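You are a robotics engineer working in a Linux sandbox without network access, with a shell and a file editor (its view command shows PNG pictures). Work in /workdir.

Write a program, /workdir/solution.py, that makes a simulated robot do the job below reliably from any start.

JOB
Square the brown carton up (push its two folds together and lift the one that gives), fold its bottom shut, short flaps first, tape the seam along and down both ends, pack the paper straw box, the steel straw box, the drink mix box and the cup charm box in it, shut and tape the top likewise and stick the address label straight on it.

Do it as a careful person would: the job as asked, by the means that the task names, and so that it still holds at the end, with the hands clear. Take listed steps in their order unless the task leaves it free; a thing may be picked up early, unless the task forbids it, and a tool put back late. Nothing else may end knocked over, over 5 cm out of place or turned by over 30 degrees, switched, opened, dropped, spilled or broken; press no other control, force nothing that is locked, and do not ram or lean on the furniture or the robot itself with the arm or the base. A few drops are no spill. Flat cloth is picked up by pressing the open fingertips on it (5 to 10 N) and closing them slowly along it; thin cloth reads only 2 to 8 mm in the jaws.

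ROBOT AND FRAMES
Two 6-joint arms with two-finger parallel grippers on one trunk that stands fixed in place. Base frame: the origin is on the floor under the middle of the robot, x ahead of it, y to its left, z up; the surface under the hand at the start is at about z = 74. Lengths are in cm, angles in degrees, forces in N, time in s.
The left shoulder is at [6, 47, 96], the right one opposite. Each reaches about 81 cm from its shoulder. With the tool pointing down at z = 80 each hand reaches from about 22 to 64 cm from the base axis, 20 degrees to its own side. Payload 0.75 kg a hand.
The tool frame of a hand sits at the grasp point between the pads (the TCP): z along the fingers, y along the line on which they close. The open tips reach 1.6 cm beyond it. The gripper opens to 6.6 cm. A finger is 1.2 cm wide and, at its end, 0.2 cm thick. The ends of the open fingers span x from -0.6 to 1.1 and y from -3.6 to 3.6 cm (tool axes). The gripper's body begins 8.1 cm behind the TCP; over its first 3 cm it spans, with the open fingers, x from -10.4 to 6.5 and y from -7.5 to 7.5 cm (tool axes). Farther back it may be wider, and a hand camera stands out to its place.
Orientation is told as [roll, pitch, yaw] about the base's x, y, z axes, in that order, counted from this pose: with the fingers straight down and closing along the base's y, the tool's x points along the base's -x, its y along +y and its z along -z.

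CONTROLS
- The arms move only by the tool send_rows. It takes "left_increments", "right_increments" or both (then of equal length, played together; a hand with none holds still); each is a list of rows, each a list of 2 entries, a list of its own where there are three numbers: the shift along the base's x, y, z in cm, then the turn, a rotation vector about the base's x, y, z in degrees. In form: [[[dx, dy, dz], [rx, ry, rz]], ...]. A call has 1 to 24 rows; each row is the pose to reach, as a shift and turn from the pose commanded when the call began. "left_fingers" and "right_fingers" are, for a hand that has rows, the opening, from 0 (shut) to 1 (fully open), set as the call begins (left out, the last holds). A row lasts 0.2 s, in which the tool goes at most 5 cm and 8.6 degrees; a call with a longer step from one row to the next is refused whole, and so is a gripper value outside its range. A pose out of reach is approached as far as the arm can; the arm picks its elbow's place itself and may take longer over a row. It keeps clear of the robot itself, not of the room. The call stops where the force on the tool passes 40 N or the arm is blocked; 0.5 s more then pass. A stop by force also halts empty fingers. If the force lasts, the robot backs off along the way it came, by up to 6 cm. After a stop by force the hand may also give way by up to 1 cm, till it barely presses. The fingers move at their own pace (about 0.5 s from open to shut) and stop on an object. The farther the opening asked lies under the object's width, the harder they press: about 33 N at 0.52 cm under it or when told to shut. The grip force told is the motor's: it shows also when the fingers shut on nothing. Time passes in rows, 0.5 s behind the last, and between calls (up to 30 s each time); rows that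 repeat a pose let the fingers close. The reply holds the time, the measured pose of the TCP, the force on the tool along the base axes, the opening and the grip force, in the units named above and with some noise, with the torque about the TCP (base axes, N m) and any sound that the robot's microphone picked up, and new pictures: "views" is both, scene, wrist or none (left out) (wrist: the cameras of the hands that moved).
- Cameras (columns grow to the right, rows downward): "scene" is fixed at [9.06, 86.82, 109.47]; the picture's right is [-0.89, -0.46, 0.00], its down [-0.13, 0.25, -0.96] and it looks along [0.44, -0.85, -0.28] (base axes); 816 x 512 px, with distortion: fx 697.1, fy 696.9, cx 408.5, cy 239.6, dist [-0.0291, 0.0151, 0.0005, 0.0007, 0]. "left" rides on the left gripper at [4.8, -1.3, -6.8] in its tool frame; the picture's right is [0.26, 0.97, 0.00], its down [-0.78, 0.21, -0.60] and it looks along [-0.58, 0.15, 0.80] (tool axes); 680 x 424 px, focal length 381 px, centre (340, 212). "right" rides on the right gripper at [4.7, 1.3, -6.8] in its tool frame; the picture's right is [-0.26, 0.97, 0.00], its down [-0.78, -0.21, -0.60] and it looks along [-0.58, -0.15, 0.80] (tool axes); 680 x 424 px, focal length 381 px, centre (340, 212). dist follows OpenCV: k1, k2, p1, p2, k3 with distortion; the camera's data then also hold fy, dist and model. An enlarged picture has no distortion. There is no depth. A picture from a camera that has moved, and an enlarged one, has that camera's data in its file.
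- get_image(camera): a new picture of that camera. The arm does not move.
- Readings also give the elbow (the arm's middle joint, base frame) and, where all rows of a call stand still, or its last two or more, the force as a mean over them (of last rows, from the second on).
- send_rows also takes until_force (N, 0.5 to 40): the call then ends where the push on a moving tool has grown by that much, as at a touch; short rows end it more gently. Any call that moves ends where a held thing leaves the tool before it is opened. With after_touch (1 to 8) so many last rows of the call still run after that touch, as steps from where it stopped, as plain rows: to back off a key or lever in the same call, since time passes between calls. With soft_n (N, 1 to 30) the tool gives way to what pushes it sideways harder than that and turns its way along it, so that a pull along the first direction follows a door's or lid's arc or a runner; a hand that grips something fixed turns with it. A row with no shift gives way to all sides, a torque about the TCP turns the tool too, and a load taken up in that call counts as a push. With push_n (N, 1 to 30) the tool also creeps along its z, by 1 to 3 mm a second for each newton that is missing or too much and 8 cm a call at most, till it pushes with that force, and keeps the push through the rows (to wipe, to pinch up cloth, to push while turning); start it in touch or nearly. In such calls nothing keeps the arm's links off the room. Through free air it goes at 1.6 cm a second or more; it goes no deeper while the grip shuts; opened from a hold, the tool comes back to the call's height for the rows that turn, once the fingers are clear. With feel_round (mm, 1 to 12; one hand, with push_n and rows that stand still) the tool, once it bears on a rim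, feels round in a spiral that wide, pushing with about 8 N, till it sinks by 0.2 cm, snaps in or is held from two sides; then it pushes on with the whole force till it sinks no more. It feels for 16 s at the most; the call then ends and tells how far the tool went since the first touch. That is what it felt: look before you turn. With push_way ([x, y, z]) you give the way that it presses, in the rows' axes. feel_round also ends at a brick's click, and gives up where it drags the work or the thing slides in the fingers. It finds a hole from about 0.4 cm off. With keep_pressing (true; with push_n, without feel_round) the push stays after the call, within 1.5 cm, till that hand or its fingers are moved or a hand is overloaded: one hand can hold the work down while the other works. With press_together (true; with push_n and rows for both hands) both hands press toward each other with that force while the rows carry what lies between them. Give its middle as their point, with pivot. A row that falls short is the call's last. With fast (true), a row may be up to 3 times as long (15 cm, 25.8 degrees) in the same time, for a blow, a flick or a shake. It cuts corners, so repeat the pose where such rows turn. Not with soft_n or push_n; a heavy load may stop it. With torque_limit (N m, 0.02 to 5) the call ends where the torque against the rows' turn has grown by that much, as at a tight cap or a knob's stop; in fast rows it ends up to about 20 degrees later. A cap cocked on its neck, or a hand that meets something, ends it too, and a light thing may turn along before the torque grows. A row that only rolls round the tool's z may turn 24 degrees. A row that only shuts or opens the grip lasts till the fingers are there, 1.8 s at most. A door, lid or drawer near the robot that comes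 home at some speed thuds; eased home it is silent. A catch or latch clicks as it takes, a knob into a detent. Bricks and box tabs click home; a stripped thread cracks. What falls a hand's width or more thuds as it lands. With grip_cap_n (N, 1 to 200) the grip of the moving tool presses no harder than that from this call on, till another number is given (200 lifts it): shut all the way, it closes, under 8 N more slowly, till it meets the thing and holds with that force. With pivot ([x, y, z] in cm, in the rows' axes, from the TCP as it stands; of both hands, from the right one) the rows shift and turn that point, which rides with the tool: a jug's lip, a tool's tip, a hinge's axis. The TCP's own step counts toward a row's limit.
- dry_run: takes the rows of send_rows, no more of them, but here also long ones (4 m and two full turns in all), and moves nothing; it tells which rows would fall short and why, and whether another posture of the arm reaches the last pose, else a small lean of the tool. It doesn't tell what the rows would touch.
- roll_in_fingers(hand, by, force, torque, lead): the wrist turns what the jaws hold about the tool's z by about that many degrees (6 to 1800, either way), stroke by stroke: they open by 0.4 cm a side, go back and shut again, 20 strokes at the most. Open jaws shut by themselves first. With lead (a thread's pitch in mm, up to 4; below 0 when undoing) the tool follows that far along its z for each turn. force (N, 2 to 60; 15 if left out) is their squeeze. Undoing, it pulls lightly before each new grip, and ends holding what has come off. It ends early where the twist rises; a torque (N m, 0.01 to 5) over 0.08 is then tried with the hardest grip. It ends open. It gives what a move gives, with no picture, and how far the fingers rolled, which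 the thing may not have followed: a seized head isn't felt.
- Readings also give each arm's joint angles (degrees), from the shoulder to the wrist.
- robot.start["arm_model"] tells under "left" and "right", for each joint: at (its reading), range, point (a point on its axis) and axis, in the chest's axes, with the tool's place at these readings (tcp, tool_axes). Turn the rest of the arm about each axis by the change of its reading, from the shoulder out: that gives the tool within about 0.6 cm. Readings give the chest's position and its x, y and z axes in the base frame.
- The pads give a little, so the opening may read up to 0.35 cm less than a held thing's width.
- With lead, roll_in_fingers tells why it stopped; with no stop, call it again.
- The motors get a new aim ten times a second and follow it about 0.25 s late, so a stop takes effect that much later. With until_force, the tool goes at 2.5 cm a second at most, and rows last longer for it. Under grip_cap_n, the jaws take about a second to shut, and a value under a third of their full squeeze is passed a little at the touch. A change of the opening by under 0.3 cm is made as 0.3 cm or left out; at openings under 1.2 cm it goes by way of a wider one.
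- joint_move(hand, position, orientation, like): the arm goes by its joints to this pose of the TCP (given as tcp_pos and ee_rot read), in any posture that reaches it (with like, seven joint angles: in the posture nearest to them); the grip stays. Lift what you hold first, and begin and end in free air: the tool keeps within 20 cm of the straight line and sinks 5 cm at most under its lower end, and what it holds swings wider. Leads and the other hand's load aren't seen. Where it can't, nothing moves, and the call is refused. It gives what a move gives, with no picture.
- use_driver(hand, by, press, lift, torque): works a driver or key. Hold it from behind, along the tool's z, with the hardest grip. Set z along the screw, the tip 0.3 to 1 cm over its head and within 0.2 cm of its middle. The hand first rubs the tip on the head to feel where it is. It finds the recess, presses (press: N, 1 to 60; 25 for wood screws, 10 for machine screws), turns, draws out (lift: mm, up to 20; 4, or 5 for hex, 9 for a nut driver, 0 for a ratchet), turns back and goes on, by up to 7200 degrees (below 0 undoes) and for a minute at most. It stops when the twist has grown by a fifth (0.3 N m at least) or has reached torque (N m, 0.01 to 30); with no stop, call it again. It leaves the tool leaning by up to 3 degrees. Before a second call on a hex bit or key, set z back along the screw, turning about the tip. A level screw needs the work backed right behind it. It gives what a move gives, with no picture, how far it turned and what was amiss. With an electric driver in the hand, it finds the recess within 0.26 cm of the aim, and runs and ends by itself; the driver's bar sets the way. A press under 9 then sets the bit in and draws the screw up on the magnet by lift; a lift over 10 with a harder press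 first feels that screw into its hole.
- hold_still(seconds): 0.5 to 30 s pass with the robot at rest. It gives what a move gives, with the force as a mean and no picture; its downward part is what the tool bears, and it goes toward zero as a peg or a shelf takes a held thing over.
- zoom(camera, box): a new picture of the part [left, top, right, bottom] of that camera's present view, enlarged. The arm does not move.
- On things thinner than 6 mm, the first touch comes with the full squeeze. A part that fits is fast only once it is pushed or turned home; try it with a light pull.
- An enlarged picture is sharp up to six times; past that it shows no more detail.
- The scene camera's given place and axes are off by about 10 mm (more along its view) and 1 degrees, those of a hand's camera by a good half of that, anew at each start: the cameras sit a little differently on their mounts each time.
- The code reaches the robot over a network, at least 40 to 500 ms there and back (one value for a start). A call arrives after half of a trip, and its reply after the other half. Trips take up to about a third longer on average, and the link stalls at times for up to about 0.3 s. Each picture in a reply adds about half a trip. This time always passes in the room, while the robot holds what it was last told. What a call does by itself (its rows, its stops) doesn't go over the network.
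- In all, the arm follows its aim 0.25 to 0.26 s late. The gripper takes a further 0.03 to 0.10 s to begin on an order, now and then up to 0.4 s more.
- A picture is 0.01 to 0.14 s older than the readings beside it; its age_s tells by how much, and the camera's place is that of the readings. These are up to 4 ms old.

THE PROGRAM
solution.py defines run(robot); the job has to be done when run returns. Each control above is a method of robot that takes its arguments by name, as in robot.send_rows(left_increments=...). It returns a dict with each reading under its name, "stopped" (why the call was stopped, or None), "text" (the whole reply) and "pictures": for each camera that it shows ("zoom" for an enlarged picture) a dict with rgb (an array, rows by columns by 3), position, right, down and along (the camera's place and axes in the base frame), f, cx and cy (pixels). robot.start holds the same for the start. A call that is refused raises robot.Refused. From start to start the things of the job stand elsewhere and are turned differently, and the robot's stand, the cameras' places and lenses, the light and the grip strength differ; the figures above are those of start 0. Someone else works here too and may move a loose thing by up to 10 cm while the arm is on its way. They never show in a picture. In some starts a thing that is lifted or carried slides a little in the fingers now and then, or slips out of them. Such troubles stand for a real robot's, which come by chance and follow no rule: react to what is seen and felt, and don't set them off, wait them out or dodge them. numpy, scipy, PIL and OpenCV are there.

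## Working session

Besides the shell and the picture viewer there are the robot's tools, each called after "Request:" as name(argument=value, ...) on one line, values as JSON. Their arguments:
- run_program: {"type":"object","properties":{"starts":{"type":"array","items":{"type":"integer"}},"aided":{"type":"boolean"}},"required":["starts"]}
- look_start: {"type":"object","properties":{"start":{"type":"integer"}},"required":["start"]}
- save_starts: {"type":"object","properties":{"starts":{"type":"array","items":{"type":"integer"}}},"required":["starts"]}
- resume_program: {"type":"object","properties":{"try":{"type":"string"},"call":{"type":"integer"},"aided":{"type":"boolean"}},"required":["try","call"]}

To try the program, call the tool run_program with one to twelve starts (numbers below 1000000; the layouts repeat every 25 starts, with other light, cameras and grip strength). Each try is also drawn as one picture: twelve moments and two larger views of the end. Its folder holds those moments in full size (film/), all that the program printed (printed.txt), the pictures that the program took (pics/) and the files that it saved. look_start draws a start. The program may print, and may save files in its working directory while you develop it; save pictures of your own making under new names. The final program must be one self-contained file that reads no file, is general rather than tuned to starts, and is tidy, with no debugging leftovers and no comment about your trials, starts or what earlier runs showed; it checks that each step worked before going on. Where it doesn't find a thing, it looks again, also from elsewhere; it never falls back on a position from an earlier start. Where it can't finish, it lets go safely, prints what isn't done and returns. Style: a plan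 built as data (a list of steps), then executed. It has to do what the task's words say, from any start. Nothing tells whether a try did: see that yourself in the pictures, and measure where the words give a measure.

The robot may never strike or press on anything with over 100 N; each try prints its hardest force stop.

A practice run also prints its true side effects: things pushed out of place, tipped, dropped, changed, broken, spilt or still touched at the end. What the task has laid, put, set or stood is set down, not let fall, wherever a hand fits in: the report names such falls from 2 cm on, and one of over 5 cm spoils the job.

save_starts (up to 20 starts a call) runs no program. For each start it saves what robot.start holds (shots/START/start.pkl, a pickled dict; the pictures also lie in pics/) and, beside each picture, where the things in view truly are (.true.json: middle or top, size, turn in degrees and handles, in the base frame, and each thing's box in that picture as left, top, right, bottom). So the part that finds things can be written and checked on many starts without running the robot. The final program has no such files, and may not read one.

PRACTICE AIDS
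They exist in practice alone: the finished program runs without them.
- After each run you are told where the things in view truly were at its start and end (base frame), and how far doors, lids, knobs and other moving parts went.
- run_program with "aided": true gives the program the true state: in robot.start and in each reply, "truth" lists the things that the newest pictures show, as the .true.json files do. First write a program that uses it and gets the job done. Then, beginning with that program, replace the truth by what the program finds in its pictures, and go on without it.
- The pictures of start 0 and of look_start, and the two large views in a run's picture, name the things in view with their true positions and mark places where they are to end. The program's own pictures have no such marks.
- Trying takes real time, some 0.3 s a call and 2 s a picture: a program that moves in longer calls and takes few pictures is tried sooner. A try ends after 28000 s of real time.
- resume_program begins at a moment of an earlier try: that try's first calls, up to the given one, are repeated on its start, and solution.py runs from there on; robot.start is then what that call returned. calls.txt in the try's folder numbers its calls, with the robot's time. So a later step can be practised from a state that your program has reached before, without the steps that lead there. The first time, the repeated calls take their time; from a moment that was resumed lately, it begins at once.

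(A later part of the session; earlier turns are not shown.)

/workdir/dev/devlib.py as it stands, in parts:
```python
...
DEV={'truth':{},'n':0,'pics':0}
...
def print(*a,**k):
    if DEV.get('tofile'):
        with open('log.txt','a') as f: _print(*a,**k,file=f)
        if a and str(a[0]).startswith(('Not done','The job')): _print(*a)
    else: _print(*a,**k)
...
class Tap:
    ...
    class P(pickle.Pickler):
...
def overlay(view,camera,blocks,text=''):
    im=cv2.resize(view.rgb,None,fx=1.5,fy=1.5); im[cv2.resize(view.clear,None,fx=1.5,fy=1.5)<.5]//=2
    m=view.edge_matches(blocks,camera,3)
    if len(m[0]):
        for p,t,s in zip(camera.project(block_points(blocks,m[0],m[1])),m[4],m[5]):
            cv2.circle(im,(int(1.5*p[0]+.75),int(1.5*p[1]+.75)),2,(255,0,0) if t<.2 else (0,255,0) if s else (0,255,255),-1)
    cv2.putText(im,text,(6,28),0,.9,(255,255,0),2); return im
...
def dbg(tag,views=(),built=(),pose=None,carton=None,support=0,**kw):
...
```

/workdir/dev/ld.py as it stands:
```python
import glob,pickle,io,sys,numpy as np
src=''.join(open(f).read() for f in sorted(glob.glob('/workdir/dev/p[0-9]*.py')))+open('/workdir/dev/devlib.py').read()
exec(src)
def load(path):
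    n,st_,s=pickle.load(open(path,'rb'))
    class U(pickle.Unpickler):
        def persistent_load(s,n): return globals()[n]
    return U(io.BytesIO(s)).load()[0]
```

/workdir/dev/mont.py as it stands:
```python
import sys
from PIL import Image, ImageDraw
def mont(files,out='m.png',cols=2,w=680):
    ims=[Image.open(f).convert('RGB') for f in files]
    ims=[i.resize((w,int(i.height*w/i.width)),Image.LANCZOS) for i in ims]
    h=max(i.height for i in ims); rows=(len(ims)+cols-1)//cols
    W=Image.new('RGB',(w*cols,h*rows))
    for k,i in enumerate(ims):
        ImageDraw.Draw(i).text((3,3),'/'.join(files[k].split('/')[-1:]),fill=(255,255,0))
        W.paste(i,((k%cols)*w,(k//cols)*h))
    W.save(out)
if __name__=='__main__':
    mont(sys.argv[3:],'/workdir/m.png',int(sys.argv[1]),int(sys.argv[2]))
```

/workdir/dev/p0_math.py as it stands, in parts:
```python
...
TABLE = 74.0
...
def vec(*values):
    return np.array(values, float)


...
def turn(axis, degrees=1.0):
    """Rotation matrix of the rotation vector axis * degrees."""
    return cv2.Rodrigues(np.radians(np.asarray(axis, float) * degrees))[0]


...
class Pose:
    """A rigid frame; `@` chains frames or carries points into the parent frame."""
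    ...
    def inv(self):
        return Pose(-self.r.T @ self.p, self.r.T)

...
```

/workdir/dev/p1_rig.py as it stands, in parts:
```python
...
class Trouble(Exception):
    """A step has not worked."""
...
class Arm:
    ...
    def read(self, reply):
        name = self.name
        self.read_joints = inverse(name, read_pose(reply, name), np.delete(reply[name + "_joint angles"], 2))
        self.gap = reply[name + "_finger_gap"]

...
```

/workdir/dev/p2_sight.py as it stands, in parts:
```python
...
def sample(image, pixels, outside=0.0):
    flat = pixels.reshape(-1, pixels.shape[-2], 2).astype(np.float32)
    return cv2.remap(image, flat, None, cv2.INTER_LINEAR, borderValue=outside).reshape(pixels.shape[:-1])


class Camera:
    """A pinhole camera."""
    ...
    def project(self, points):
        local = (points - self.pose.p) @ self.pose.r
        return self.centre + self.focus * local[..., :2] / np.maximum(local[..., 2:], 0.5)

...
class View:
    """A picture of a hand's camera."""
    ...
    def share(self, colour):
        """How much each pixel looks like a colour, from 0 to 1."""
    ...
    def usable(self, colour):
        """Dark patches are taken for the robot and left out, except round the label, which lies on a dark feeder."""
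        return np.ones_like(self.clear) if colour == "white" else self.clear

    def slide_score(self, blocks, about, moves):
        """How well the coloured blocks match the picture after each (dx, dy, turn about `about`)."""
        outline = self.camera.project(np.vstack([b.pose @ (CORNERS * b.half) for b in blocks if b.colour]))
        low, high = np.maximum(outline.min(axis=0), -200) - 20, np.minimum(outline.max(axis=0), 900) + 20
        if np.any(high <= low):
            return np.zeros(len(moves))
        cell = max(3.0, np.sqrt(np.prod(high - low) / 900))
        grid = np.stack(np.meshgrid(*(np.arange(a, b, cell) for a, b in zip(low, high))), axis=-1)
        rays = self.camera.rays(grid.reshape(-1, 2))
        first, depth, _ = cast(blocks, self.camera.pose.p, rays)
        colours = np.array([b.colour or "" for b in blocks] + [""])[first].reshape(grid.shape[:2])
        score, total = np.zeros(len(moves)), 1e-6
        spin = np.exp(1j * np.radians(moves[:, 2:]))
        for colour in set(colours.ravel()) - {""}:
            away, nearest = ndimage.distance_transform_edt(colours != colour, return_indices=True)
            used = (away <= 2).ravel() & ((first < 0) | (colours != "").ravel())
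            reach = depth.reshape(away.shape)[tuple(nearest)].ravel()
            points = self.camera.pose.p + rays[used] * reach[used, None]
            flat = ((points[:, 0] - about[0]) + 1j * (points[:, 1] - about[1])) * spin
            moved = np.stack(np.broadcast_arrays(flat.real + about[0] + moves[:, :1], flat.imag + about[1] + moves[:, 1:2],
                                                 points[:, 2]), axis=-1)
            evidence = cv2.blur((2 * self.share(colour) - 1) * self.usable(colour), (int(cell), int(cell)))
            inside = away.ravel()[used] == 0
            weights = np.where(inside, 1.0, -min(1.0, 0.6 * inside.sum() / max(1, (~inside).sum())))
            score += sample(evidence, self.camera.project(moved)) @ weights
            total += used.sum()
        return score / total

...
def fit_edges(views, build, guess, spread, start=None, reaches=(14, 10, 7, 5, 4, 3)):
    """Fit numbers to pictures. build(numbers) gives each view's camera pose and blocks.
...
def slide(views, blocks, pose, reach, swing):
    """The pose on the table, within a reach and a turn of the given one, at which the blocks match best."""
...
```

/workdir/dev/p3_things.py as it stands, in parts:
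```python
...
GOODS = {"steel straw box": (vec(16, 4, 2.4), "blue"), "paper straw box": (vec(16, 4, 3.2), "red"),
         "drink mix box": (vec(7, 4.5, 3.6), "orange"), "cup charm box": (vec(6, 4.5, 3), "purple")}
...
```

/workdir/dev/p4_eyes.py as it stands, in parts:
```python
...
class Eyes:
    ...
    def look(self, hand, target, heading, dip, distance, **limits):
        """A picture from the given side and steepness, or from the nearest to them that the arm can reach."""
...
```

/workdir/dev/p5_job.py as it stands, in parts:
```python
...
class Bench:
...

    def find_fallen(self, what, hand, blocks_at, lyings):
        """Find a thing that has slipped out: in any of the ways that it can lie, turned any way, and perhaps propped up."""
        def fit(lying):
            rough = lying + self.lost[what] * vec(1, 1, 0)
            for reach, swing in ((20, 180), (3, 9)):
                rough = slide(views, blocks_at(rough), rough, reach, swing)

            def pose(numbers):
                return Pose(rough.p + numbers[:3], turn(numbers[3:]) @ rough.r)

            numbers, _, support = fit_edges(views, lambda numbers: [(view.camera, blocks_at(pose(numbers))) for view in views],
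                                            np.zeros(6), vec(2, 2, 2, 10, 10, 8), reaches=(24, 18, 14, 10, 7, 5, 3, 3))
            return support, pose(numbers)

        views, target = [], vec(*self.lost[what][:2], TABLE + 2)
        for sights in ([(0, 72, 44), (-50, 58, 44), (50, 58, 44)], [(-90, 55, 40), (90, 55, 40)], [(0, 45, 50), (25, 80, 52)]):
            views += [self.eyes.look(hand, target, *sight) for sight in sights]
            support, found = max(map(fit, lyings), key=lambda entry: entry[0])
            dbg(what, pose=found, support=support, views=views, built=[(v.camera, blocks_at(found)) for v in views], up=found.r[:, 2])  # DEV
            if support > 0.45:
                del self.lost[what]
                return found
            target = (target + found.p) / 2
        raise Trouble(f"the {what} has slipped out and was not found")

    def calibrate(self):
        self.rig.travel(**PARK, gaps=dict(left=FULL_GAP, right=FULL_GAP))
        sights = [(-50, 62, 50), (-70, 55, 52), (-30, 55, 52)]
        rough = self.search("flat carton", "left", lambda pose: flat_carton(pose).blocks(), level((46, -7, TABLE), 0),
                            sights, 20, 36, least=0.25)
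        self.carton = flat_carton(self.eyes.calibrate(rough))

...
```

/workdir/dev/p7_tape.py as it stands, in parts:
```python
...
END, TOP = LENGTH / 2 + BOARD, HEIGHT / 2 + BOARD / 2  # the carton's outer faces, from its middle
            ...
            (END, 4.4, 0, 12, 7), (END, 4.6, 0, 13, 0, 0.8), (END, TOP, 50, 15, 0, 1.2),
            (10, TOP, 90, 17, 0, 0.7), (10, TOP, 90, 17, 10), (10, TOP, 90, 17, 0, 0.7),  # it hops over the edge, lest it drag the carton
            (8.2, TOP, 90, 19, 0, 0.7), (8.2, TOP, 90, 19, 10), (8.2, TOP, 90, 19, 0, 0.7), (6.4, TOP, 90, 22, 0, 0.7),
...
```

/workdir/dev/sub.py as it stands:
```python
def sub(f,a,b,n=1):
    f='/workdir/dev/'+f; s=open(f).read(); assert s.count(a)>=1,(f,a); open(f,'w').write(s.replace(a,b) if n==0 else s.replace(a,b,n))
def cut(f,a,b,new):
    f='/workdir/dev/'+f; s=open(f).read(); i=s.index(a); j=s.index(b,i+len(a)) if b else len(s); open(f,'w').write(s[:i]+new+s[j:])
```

Request:
resume_program(try="104_start114", call=254, aided=true)

```text
start 114: the program ran to its end; ended at 964 s after 207 calls; force stops 0; side effects: none; picture: runs/106_start114/film.png
truly, at the start (base frame, cm): brown carton middle [42.7, 4.5, 74.2], turned -95.0 degrees; paper straw box middle [44.3, 45.8, 76.0], turned -13.0 degrees; brown carton inside top [38.5, 4.8, 81.3], turned -95.0 degrees; steel straw box middle [42.7, 38.8, 75.6], turned -13.0 degrees; drink mix box middle [46.1, 30.5, 76.2], turned -13.0 degrees; cup charm box middle [36.0, 32.7, 75.9], turned -13.0 degrees; address label middle [54.4, -27.0, 81.5], turned -90.0 degrees; brown carton back bottom flap middle [33.1, -8.7, 75.1], turned to 0.0 degrees (shut 90.0, open 0.0); brown carton back wall middle [41.4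, -9.5, 75.1], turned to 178.0 degrees (shut 90.0, open 0.0); brown carton right bottom flap middle [33.1, -12.3, 74.4], turned to -0.0 degrees (shut 90.0, open 0.0); brown carton front bottom flap middle [34.3, 5.2, 74.2], turned to 0.0 degrees (shut 90.0, open 0.0); brown carton right wall middle [41.1, -13.0, 74.4], turned to 2.0 degrees (shut 90.0, open 0.0); brown carton left bottom flap middle [35.0, 8.7, 74.8], turned to 0.0 degrees (shut 90.0, open 0.0); brown carton left wall middle [43.0, 8.0, 74.8], turned to 2.0 degrees (shut 90.0, open 0.0); brown carton back top flap middle [49.8, -10.2, 75.1], turned to 0.0 degrees (shut 90.0, open 0.0); brown carton right top flap middle [49.1, -13.7, 74.4], turned to -0.0 degrees (shut 90.0, open 0.0)
truly, at the end (base frame, cm): brown carton middle [30.6, -12.4, 85.9], turned -82.0 degrees; paper straw box middle [44.3, 45.8, 76.0], turned -13.0 degrees; brown carton inside top [37.7, -11.3, 90.1], turned -82.0 degrees; steel straw box middle [42.7, 38.8, 75.6], turned -13.0 degrees; drink mix box middle [44.2, 32.8, 76.2], turned -12.0 degrees; cup charm box middle [36.0, 32.7, 75.9], turned -13.0 degrees; address label middle [54.4, -27.0, 81.5], turned -90.0 degrees; brown carton right bottom flap middle [38.7, -18.3, 90.3], turned to 90.0 degrees (shut 90.0, open 0.0); brown carton right wall middle [39.3, -21.9, 85.9], turned to 89.9 degrees (shut 90.0, open 0.0); red tape gun middle [49.0, -33.2, 81.2], turned -105.0 degrees; white goods tray middle [42.7, 38.7, 74.6], turned -103.0 degrees; brown carton front bottom flap middle [34.1, -11.8, 90.7], turned to 90.3 degrees (shut 90.0, open 0.0); brown carton right top flap middle [39.3, -21.9, 77.9], turned to -0.0 degrees (shut 90.0, open 0.0); brown carton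 back bottom flap middle [41.3, -10.8, 90.7], turned to 90.2 degrees (shut 90.0, open 0.0); brown carton back wall middle [44.8, -10.2, 85.9], turned to 90.1 degrees (shut 90.0, open 0.0)
truly, parts that move: brown carton back bottom flap turns from 90 (shut) to 0 (open) degrees: 0 at the start, 0 to 90.3 on the way, 90.2 at the end; brown carton back wall turns from 90 (shut) to 0 (open) degrees: 178 at the start, 90 to 178 on the way, 90.1 at the end; brown carton right bottom flap turns from 90 (shut) to 0 (open) degrees: -0 at the start, -0 to 90 on the way, 90 at the end; brown carton front bottom flap turns from 90 (shut) to 0 (open) degrees: 0 at the start, 0 to 90.3 on the way, 90.3 at the end; brown carton right wall turns from 90 (shut) to 0 (open) degrees: 2 at the start, 2 to 90 on the way, 89.9 at the end; brown carton left bottom flap turns from 90 (shut) to 0 (open) degrees: 0 at the start, 0 to 90 on the way, 90 at the end; brown carton left wall turns from 90 (shut) to 0 (open) degrees: 2 at the start, 2 to 90 on the way, 89.9 at the end; brown carton back top flap turns from 90 (shut) to 0 (open) degrees: 0 at the start, -0.2 to 0 on the way, -0.2 at the end
.95]
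tape gun #374 sup=0.07 p=[ 32.2 -17.7  76.9] yaw=13.0  err=[-16.8  15.5  -4.3] 28.0 up=[-0.02  0.04 -1.  ]
  the tape gun has slipped out and was not found
TROUBLE #374 the tape gun has slipped out and was not found
  true p=[ 37.7 -11.3  85.9] yaw=98 ez=-1.00 o=90 b=90,90,90,90
== withdraw #375 cpu=40
== review #377 cpu=40
carton #381 sup=0.67 p=[ 38.2 -11.5  85.8] yaw=98 ez=-1.00 o=89 b=83,90,96,95 ERR=[ 0.4 -0.2 -0.1][-0.  0.  0.] o-1 fb-7 bb6 rb5
== fetch_gun #381 cpu=45
tape gun #388 sup=0.09 p=[ 51.2 -23.8  77. ] yaw=-3.7  err=[ 2.2  9.4 -4.2] 11.3 up=[-0.03  0.02 -1.  ]
tape gun #396 sup=0.12 p=[ 32.6 -16.2  76.2] yaw=-8.7  err=[-16.4  17.   -5. ] 6.3 up=[ 0.01  0.02 -1.  ]
tape gun #402 sup=0.08 p=[ 32.2 -18.9  75.9] yaw=2.6  err=[-16.8  14.3  -5.3] 17.6 up=[0.01 0.01 1.  ]
  the tape gun has slipped out and was not found
TROUBLE #402 the tape gun has slipped out and was not found
  true p=[ 37.7 -11.3  85.9] yaw=98 ez=-1.00 o=90 b=90,90,90,90
== withdraw #403 cpu=71
== review #405 cpu=71
carton #409 sup=0.77 p=[ 38.2 -11.5  85.8] yaw=98 ez=-1.00 o=89 b=83,95,96,95 ERR=[ 0.4 -0.2 -0.1][-0.  0. -0.] o-1 fb-8 lb5 bb6 rb5
== fetch_gun #409 cpu=76
tape gun #416 sup=0.10 p=[ 51.2 -23.6  76.8] yaw=-5.5  err=[ 2.2  9.6 -4.4] 9.5 up=[ 0.01  0.02 -1.  ]
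tape gun #424 sup=0.13 p=[ 37.8 -16.2  78.1] yaw=-2.2  err=[-11.2  17.   -3.1] 12.8 up=[-0.04  0.   -1.  ]
tape gun #430 sup=0.12 p=[ 32.4 -16.3  76.7] yaw=-2.6  err=[-16.6  16.9  -4.5] 12.4 up=[-0.05  0.06 -1.  ]
  the tape gun has slipped out and was not found
TROUBLE #430 the tape gun has slipped out and was not found
  true p=[ 37.7 -11.3  85.9] yaw=98 ez=-1.00 o=90 b=90,90,90,90
== withdraw #431 cpu=102
== review #433 cpu=102
carton #437 sup=0.75 p=[ 38.2 -11.6  85.8] yaw=98 ez=-1.00 o=89 b=85,100,96,95 ERR=[ 0.5 -0.3 -0.1][-0.  0. -0.] o-1 fb-5 lb10 bb6 rb5
== fetch_gun #437 cpu=106
tape gun #444 sup=0.10 p=[ 33.8 -18.   77.2] yaw=-43.2  err=[-15.2  15.2  -4. ] -28.2 up=[-0.01  0.    1.  ]
tape gun #450 sup=0.03 p=[ 32.4 -21.3  77.9] yaw=60.8  err=[-16.6  11.9  -3.3] -14.2 up=[ 0.03  0.03 -1.  ]
tape gun #455 sup=0.10 p=[ 45.7 -19.2  77.1] yaw=154.0  err=[-3.3 14.  -4.1] -11.0 up=[-0.05  0.03 -1.  ]
  the tape gun has slipped out and was not found
TROUBLE #455 the tape gun has slipped out and was not found
  true p=[ 37.7 -11.3  85.9] yaw=98 ez=-1.00 o=90 b=90,90,90,90
== withdraw #456 cpu=131
== withdraw #458 cpu=131
== park #460 cpu=131
Not done: have the gun back in its place after the bottom.
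```

```bash
cd /workdir; grep "gun (\|^hold\|bare\|TROUBLE\|^==" runs/106_start114/printed.txt | cut -c1-190 | head -60; ls runs/106_start114/*.jpg | head -30
```

```text
== tape_seam #254 cpu=0
hold #265 sup=0.62 numbers=[ -9.4  -1.4  -1.3  -1.4 107.    1.8  -0.2   0.2   0.3   0.    0.2   0.3   0.1   0.2  -0.1] score=1.33
  gun (10.9, 0.2, 0) d=0.0  #275 hold=[-9.5 -2.  -1.2] b=106.3 flex=2 roller true=[ 1.  13.6  0. ] est=[ 0.3 13.3  0.1] steer=0.3 g=2.16 m=39 c=[-0.4  0.2] f=[90, 90, 2, 0]
  gun (10.9, 0.2, 0) d=0.0  #277 hold=[-9.5 -2.  -1.2] b=106.4 flex=2 roller true=[ 0.7 13.   0.2] est=[ 0.1 12.7  0.2] steer=0.3 g=2.16 m=42 c=[-0.4  0.2] f=[90, 90, 2, 0]
  gun (10.9, 0.2, 7) d=0.7  rip #279 hold=[-9.5 -1.8 -1.1] b=106.6 flex=-6 roller true=[-0.  12.2  0.4] est=[-0.5  8.7  0.6] steer=1.5 g=2.28 m=32 c=[-0.4  0.2] f=[90, 90, 2, 0]
  gun (10.9, 0.2, 7) d=0.8  #281 hold=[-9.5 -1.8 -1.2] b=106.3 flex=-6 roller true=[-0.  12.2  0.1] est=[-0.7  8.7  0.3] steer=2.7 g=2.28 m=34 c=[-0.4  0.2] f=[90, 90, 2, 0]
  gun (10.9, 2.3, 7) d=0.9  rip #283 hold=[-9.5 -1.9 -1.2] b=106.3 flex=-5 roller true=[ 0.4 12.   2.4] est=[-0.2  8.7  2.6] steer=1.7 g=2.28 m=29 c=[-0.4  0.2] f=[90, 90, 2, 0]
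  gun (10.9, 4.4, 7) d=0.9  rip #285 hold=[-9.4 -1.9 -1.2] b=106.2 flex=-5 roller true=[ 0.6 12.   4.5] est=[-0.1  8.7  4.4] steer=2.5 g=2.28 m=26 c=[-0.4  0.2] f=[90, 90, 2, 0]
  gun (10.9, 4.6, 0) d=0.0  #287 hold=[-9.6 -1.9 -1.2] b=106.4 flex=-0 roller true=[ 1.7 14.2  4.8] est=[ 1.1 13.   4.8] steer=0.1 g=2.16 m=32 c=[-0.4  0.2] f=[90, 90, 2, 0]
  gun (10.9, 5.0, 0) d=0.0  #289 hold=[-9.5 -1.9 -1.3] b=106.8 flex=0 roller true=[ 0.7 13.4  6.9] est=[ 0.1 12.4  6.8] steer=2.0 g=2.16 m=33 c=[-0.4  0.2] f=[90, 90, 2, 0]
  gun (10, 5.0, 0) d=0.0  #291 hold=[-9.6 -1.9 -1.2] b=106.9 flex=0 roller true=[ 0.6 11.2  7. ] est=[ 0.2 10.2  7. ] steer=1.0 g=2.16 m=43 c=[-0.4  0.2] f=[90, 90, 2, 0]
  gun (10, 5.0, 10) d=0.4  rip #293 hold=[-9.6 -1.9 -1.2] b=106.6 flex=-0 roller true=[-0.1 11.3  5.7] est=[-0.7 10.   5.7] steer=0.6 g=2.16 m=44 c=[-0.4  0.2] f=[90, 90, 2, 0]
  gun (10, 5.0, 0) d=0.0  #295 hold=[-9.6 -1.9 -1.2] b=106.8 flex=0 roller true=[ 1.  11.1  7.2] est=[ 0.5 10.1  7.1] steer=0.9 g=2.16 m=42 c=[-0.4  0.2] f=[90, 90, 2, 0]
  gun (8.2, 5.0, 0) d=0.0  #297 hold=[-9.6 -1.9 -1.2] b=106.4 flex=1 roller true=[0.8 9.3 7.1] est=[0.2 8.4 7.1] steer=-0.0 g=2.16 m=47 c=[-0.4  0.2] f=[90, 90, 2, 0]
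  gun (8.2, 5.0, 10) d=-0.0  #299 hold=[-9.6 -1.9 -1.1] b=106.4 flex=0 roller true=[0.6 8.8 6.3] est=[0.  7.8 6.3] steer=-0.1 g=2.16 m=48 c=[-0.4  0.2] f=[90, 90, 2, 0]
  gun (8.2, 5.0, 0) d=0.0  #301 hold=[-9.6 -1.9 -1.2] b=106.5 flex=-0 roller true=[0.8 9.5 7.5] est=[0.2 8.3 7.3] steer=1.1 g=2.16 m=47 c=[-0.4  0.2] f=[90, 90, 2, 0]
  gun (6.4, 5.0, 0) d=0.0  #303 hold=[-9.6 -1.9 -1.1] b=106.2 flex=0 roller true=[0.4 7.9 7.5] est=[-0.2  7.   7.3] steer=0.9 g=2.16 m=52 c=[-0.4  0.2] f=[90, 90, 2, 0]
  gun (6.4, 5.0, 10) d=-0.0  rip #305 hold=[-9.6 -2.  -1.2] b=106.5 flex=0 roller true=[0.  6.9 6.4] est=[-0.5  5.8  6.2] steer=0.7 g=2.16 m=52 c=[-0.4  0.2] f=[90, 90, 2, 0]
  gun (6.4, 5.0, 10) d=0.0  rip #307 hold=[-9.6 -1.9 -1.1] b=106.9 flex=0 roller true=[0.2 7.1 6.3] est=[-0.1  6.1  6.2] steer=0.4 g=2.16 m=52 c=[-0.4  0.2] f=[90, 90, 2, 0]
  gun (4, 5.0, 10) d=0.1  rip #309 hold=[-9.6 -1.8 -1.2] b=106.5 flex=-0 roller true=[0.4 5.  6.4] est=[-0.2  3.9  6.2] steer=0.6 g=2.16 m=55 c=[-0.4  0.2] f=[90, 90, 2, 0]
  gun (0, 5.0, 10) d=-0.0  rip #311 hold=[-9.7 -1.9 -1.1] b=106.6 flex=0 roller true=[0.4 0.4 6.3] est=[-0.  -0.7  6.1] steer=1.3 g=2.16 m=56 c=[-0.4  0.2] f=[90, 90, 2, 0]
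  gun (-4, 5.0, 10) d=0.1  rip, rip #313 hold=[-9.6 -1.9 -1.1] b=106.3 flex=-4 roller true=[ 0.6 -3.9  6.4] est=[ 0.  -6.2  5.2] steer=1.7 g=2.23 m=53 c=[-0.4  0.2] f=[90, 90, 2, 0]
  gun (-7, 5.0, 10) d=0.5  rip #315 hold=[-9.6 -1.9 -1. ] b=106.2 flex=-5 roller true=[ 0.5 -6.2  6.3] est=[-0.  -9.1  4.7] steer=1.5 g=2.28 m=49 c=[-0.4  0.2] f=[90, 90, 2, 0]
  gun (-10.4, 5.0, 10) d=0.6  rip #317 hold=[-9.6 -1.9 -1. ] b=106.2 flex=-5 roller true=[ 0.5 -8.7  6.3] est=[ -0.1 -11.6   4.6] steer=2.2 g=2.28 m=45 c=[-0.4  0.2] f=[90, 90, 2, 0]
  gun (-10.4, 5.0, 0) d=0.0  rip #319 hold=[-9.8 -1.9 -1. ] b=106.1 flex=1 roller true=[ 0.6 -8.8  8. ] est=[ 0.2 -9.6  7.7] steer=0.1 g=2.16 m=42 c=[-0.4  0.2] f=[90, 90, 2, 0]
  gun (-10.9, 5.0, 0) d=0.0  #321 hold=[-9.9 -2.  -1. ] b=106.4 flex=1 roller true=[  0.5 -11.8   8.4] est=[  0.1 -12.5   8.1] steer=0.4 g=2.16 m=34 c=[-0.4  0.2] f=[90, 90, 2, 0]
  gun (-10.9, 2.7, 0) d=0.0  #323 hold=[-9.8 -2.  -1. ] b=106.3 flex=1 roller true=[  0.2 -12.9   3.9] est=[ -0.2 -13.4   3.5] steer=0.3 g=2.16 m=35 c=[-0.4  0.2] f=[90, 90, 2, 0]
  gun (-10.9, 3, 0) d=0.0  rip #325 hold=[-9.8 -1.9 -1.1] b=106.5 flex=2 roller true=[  0.6 -12.1   3.7] est=[  0.2 -12.5   3.6] steer=-0.3 g=2.16 m=36 c=[-0.4  0.2] f=[90, 90, 2, 0]
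  gun (-10.9, 3.3, 7) d=-0.4  #327 hold=[-9.7 -2.1 -1. ] b=106.5 flex=7 roller true=[ -0.4 -12.3   3.5] est=[ -0.1 -10.9   4.9] steer=-2.3 g=2.28 m=35 c=[-0.2  0.4] f=[90, 90, 2, 0]
  gun (-10.9, 3.3, 7) d=-0.5  #329 hold=[-9.7 -2.1 -1.1] b=106.4 flex=8 roller true=[ -0.6 -12.3   3.6] est=[ -0.3 -10.9   5.1] steer=-2.4 g=2.28 m=34 c=[-0.1  0.4] f=[90, 90, 2, 0]
  gun (-10.9, 1.2, 7) d=-0.5  rip #331 hold=[-9.7 -2.  -1. ] b=106.5 flex=7 roller true=[ -0.5 -12.2   1.9] est=[ -0.2 -10.9   3.3] steer=-1.8 g=2.28 m=36 c=[-0.1  0.4] f=[90, 90, 2, 0]
  gun (-10.9, -0.8, 7) d=-0.5  rip #333 hold=[-9.7 -2.  -1. ] b=106.3 flex=7 roller true=[ -0.  -12.2   0.3] est=[  0.2 -10.9   1.6] steer=-2.2 g=2.28 m=38 c=[-0.1  0.4] f=[90, 90, 2, 0]
== put_gun #335 cpu=5
TROUBLE #338 dropped on purpose
== withdraw #339 cpu=5
== review #341 cpu=5
== check_tape #345 cpu=15
0.83/0.23 0.88/0.32 0.88/0.33 0.88/0.33 0.91/0.35 0.91/0.35 0.91/0.34 0.91/0.35 0.91/0.35 0.92/0.35 0.89/0.33 0.55/0.29 0.56/0.28 0.54/0.27   bare left [(-11, 4), (-11, 3), (-11, 2)]
0.47/0.08 0.47/0.09 0.47/0.10   bare right []
== fetch_gun #353 cpu=15
TROUBLE #374 the tape gun has slipped out and was not found
== withdraw #375 cpu=40
== review #377 cpu=40
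== fetch_gun #381 cpu=45
TROUBLE #402 the tape gun has slipped out and was not found
== withdraw #403 cpu=71
== review #405 cpu=71
== fetch_gun #409 cpu=76
TROUBLE #430 the tape gun has slipped out and was not found
== withdraw #431 cpu=102
== review #433 cpu=102
== fetch_gun #437 cpu=106
TROUBLE #455 the tape gun has slipped out and was not found
== withdraw #456 cpu=131
== withdraw #458 cpu=131
== park #460 cpu=131
runs/106_start114/v0257_001_glance.jpg
runs/106_start114/v0265_002_hold.jpg
runs/106_start114/v0265_003_hold.jpg
runs/106_start114/v0265_004_hold.jpg
runs/106_start114/v0345_005_carton.jpg
runs/106_start114/v0345_006_carton.jpg
runs/106_start114/v0349_007_carton.jpg
runs/106_start114/v0349_008_carton.jpg
runs/106_start114/v0360_009_tape.jpg
runs/106_start114/v0360_010_tape.jpg
runs/106_start114/v0360_011_tape.jpg
runs/106_start114/v0368_012_tape.jpg
runs/106_start114/v0368_013_tape.jpg
runs/106_start114/v0368_014_tape.jpg
runs/106_start114/v0368_015_tape.jpg
runs/106_start114/v0368_016_tape.jpg
runs/106_start114/v0374_017_tape.jpg
runs/106_start114/v0374_018_tape.jpg
runs/106_start114/v0374_019_tape.jpg
runs/106_start114/v0374_020_tape.jpg
runs/106_start114/v0374_021_tape.jpg
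runs/106_start114/v0374_022_tape.jpg
runs/106_start114/v0374_023_tape.jpg
runs/106_start114/v0381_024_carton.jpg
runs/106_start114/v0381_025_carton.jpg
runs/106_start114/v0388_026_tape.jpg
runs/106_start114/v0388_027_tape.jpg
runs/106_start114/v0388_028_tape.jpg
runs/106_start114/v0396_029_tape.jpg
runs/106_start114/v0396_030_tape.jpg
```

```bash
cd /workdir && python3 - <<'E'
exec(open('/workdir/dev/sub.py').read())
cut('p7_tape.py','            (10, TOP, 90, 17, 0, 0.7), (10, TOP','MIDWAY','''            (9.8, TOP, 90, 17, 0, 0.7), (9.8, TOP, 90, 17, 10), (9.8, TOP, 90, 17, 0, 0.7),  # it hops the edge, lest it drag the carton
            (8.5, TOP, 90, 19, 0, 0.7), (8.5, TOP, 90, 19, 10), (8.5, TOP, 90, 19, 10), (6, TOP, 90, 22, 10), (3, TOP, 90, 26, 10),
            (0, TOP, 90, 30, 10)]
''')
E
python3 dev/mont.py 2 700 runs/106_start114/v0360_0*_tape.jpg runs/106_start114/x0375_trouble.jpg
```

```text
(no output)
```

View /workdir/m.png

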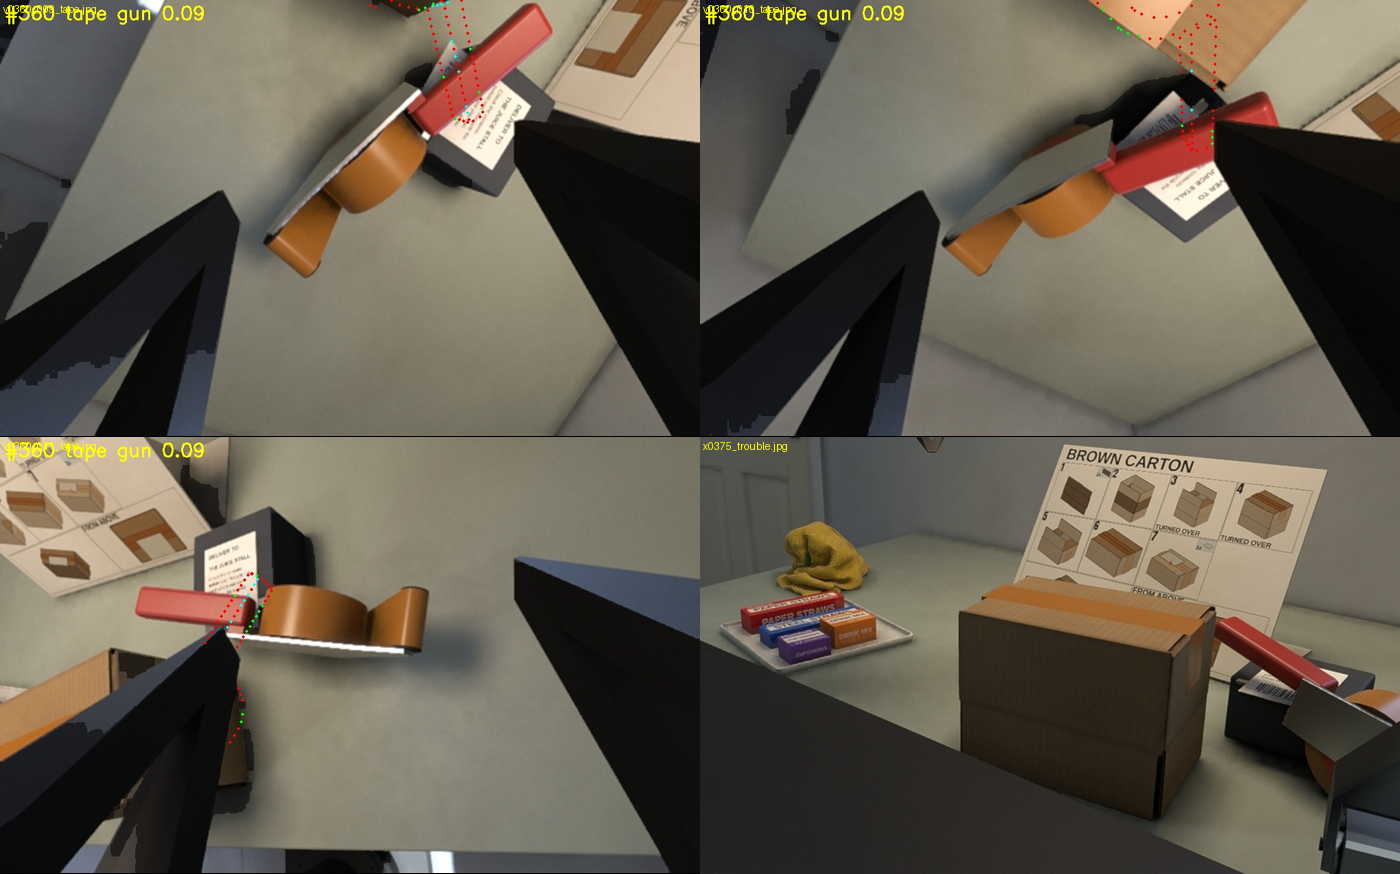

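```bash
cd /workdir && python3 - <<'E'
exec(open('/workdir/dev/sub.py').read())
sub('p2_sight.py','''            evidence = cv2.blur((2 * self.share(colour) - 1) * self.usable(colour), (int(cell), int(cell)))
''','''            evidence = self.evidence(colour, int(cell))
''')
sub('p2_sight.py','''    def slide_score(self''','''    def evidence(self, colour, blur):
        """From -1 (another colour) to 1 (this colour); 0 where the robot is in the way."""
        return cv2.blur((2 * self.share(colour) - 1) * self.usable(colour), (blur, blur))

    def slide_score(self''')
open('/workdir/dev/p2_sight.py','a').write('''

def locate(views, blocks_at, near):
    """Find a thing in any position near a point: its first block as a bar in space, then its turn about that bar."""
    def evidence(points):
        return sum(sample(image, view.camera.project(points)) for view, image in zip(views, images))

    def match(pose):
        return sum(view.slide_score(blocks_at(pose), pose.p, np.zeros((1, 3)))[0] for view in views)

    def refined(rough):
        def pose(numbers):
            return Pose(rough.p + numbers[:3], turn(numbers[3:]) @ rough.r)

        numbers, _, support = fit_edges(views, lambda numbers: [(view.camera, blocks_at(pose(numbers))) for view in views],
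                                        np.zeros(6), vec(2, 2, 2, 10, 10, 10), reaches=(20, 14, 10, 7, 5, 3, 3))
        return pose(numbers), support

    bar = blocks_at(Pose())[0]
    images = [view.evidence(bar.colour, 9) for view in views]
    grid = np.mgrid[-26:26:0.8, -26:26:0.8, 1:22:0.8].reshape(3, 65, -1).transpose(1, 2, 0) + vec(*near[:2], TABLE)
    middles = grid.reshape(-1, 3)[np.argsort(-evidence(grid).ravel())[:400]]
    axes = np.array([turn(Z, yaw) @ turn(Y, dip) for dip in (0, 15, -15, 30, -30, 50, -50) for yaw in range(0, 180, 10)])
    steps = axes[:, None, :, 0] * np.linspace(-1, 1, 9)[:, None] * bar.half[0]
    score = evidence(middles[:, None] + steps.reshape(-1, 3)).reshape(len(middles), -1, 9).mean(axis=2)
    middle, way = np.unravel_index(np.argmax(score - 0.5 * np.abs(axes[:, 2, 0])), score.shape)
    roughs = [Pose(middles[middle], axes[way] @ turn(Z, end) @ turn(X, roll)) @ bar.pose.inv() for end in (0, 180) for roll in range(0, 360, 45)]
    roughs = [slide(views, blocks_at(rough), rough, 4.2, 100 / bar.half[0]) for rough in roughs]
    return max(map(refined, sorted(roughs, key=match)[-5:]), key=lambda fit: fit[1])
''')
cut('p5_job.py','    def find_fallen(','    def calibrate(','''    def find_fallen(self, what, hand, blocks_at):
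        """Find a thing that has slipped out, however it lies."""
        views, target = [], vec(*self.lost[what][:2], TABLE + 3)
        for sights in ([(0, 72, 44), (-50, 55, 44), (50, 55, 44)], [(-90, 50, 40), (90, 50, 40)], [(0, 45, 50), (25, 80, 52)]):
            views += [self.eyes.look(hand, target, *sight) for sight in sights]
            found, support = locate(views, blocks_at, target)
            dbg(what, pose=found, support=support, views=views, built=[(v.camera, blocks_at(found)) for v in views], up=found.r[2])  # DEV
            if support > 0.45:
                del self.lost[what]
                return found
            target[:2] += np.clip(found.p[:2] - target[:2], -12, 12)
        raise Trouble(f"the {what} has slipped out and was not found")

''')
E
cat > dev/lo.py <<'E'
exec(open('/workdir/dev/ld.py').read())
import time
def views_of(f):
    vs,tr,seen=pickle.load(open(f,'rb'))
    return [View(cv2.imdecode(b,1),Camera(Pose(p,r),381,vec(339.5,211.5)),w) for b,p,r,w in vs],tr
if __name__=='__main__':
    out=[]
    for f in sys.argv[1:]:
        vs,tr=views_of(f); key=f.split('_')[-1][:-4]
        name='red tape gun' if key=='tape' else next(k for k in GOODS if k.startswith(key))
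        B=hanging_gun_blocks if key=='tape' else partial(goods_blocks,name,GOODS[name][0])
        t=time.time(); P,s=locate(vs,B,np.array(tr[name]['centre'])+vec(7,-6,0))
        print(f,len(vs),f'{time.time()-t:.1f}s sup={s:.2f}',P.p,P.r[2],round(P.yaw),tr[name]['centre'],tr[name].get('tilt'),tr[name]['yaw'])
        out+=[cv2.resize(overlay(v,v.camera,B(P)),None,fx=.45,fy=.45) for v in vs[:3]]
    cv2.imwrite('m.png',np.vstack([np.hstack(out[k:k+3]) for k in range(0,len(out),3)][:4])[:,:,::-1])
E
python3 dev/lo.py runs/106_start114/v0360_tape.pkl runs/106_start114/v0368_tape.pkl runs/106_start114/v0444_tape.pkl
```

```text
runs/106_start114/v0360_tape.pkl 3 3.2s sup=0.51 [ 49.1  -33.6   82.08] [-0.2  -0.98  0.05] -107 [49.0, -33.2, 81.2] 90 -105.0
runs/106_start114/v0368_tape.pkl 5 5.5s sup=0.54 [ 49.33 -33.24  81.17] [-0.26 -0.97  0.02] -106 [49.0, -33.2, 81.2] 90 -105.0
runs/106_start114/v0444_tape.pkl 3 3.4s sup=0.53 [ 49.11 -33.59  82.08] [-0.2  -0.98  0.05] -107 [49.0, -33.2, 81.2] 90 -105.0
```

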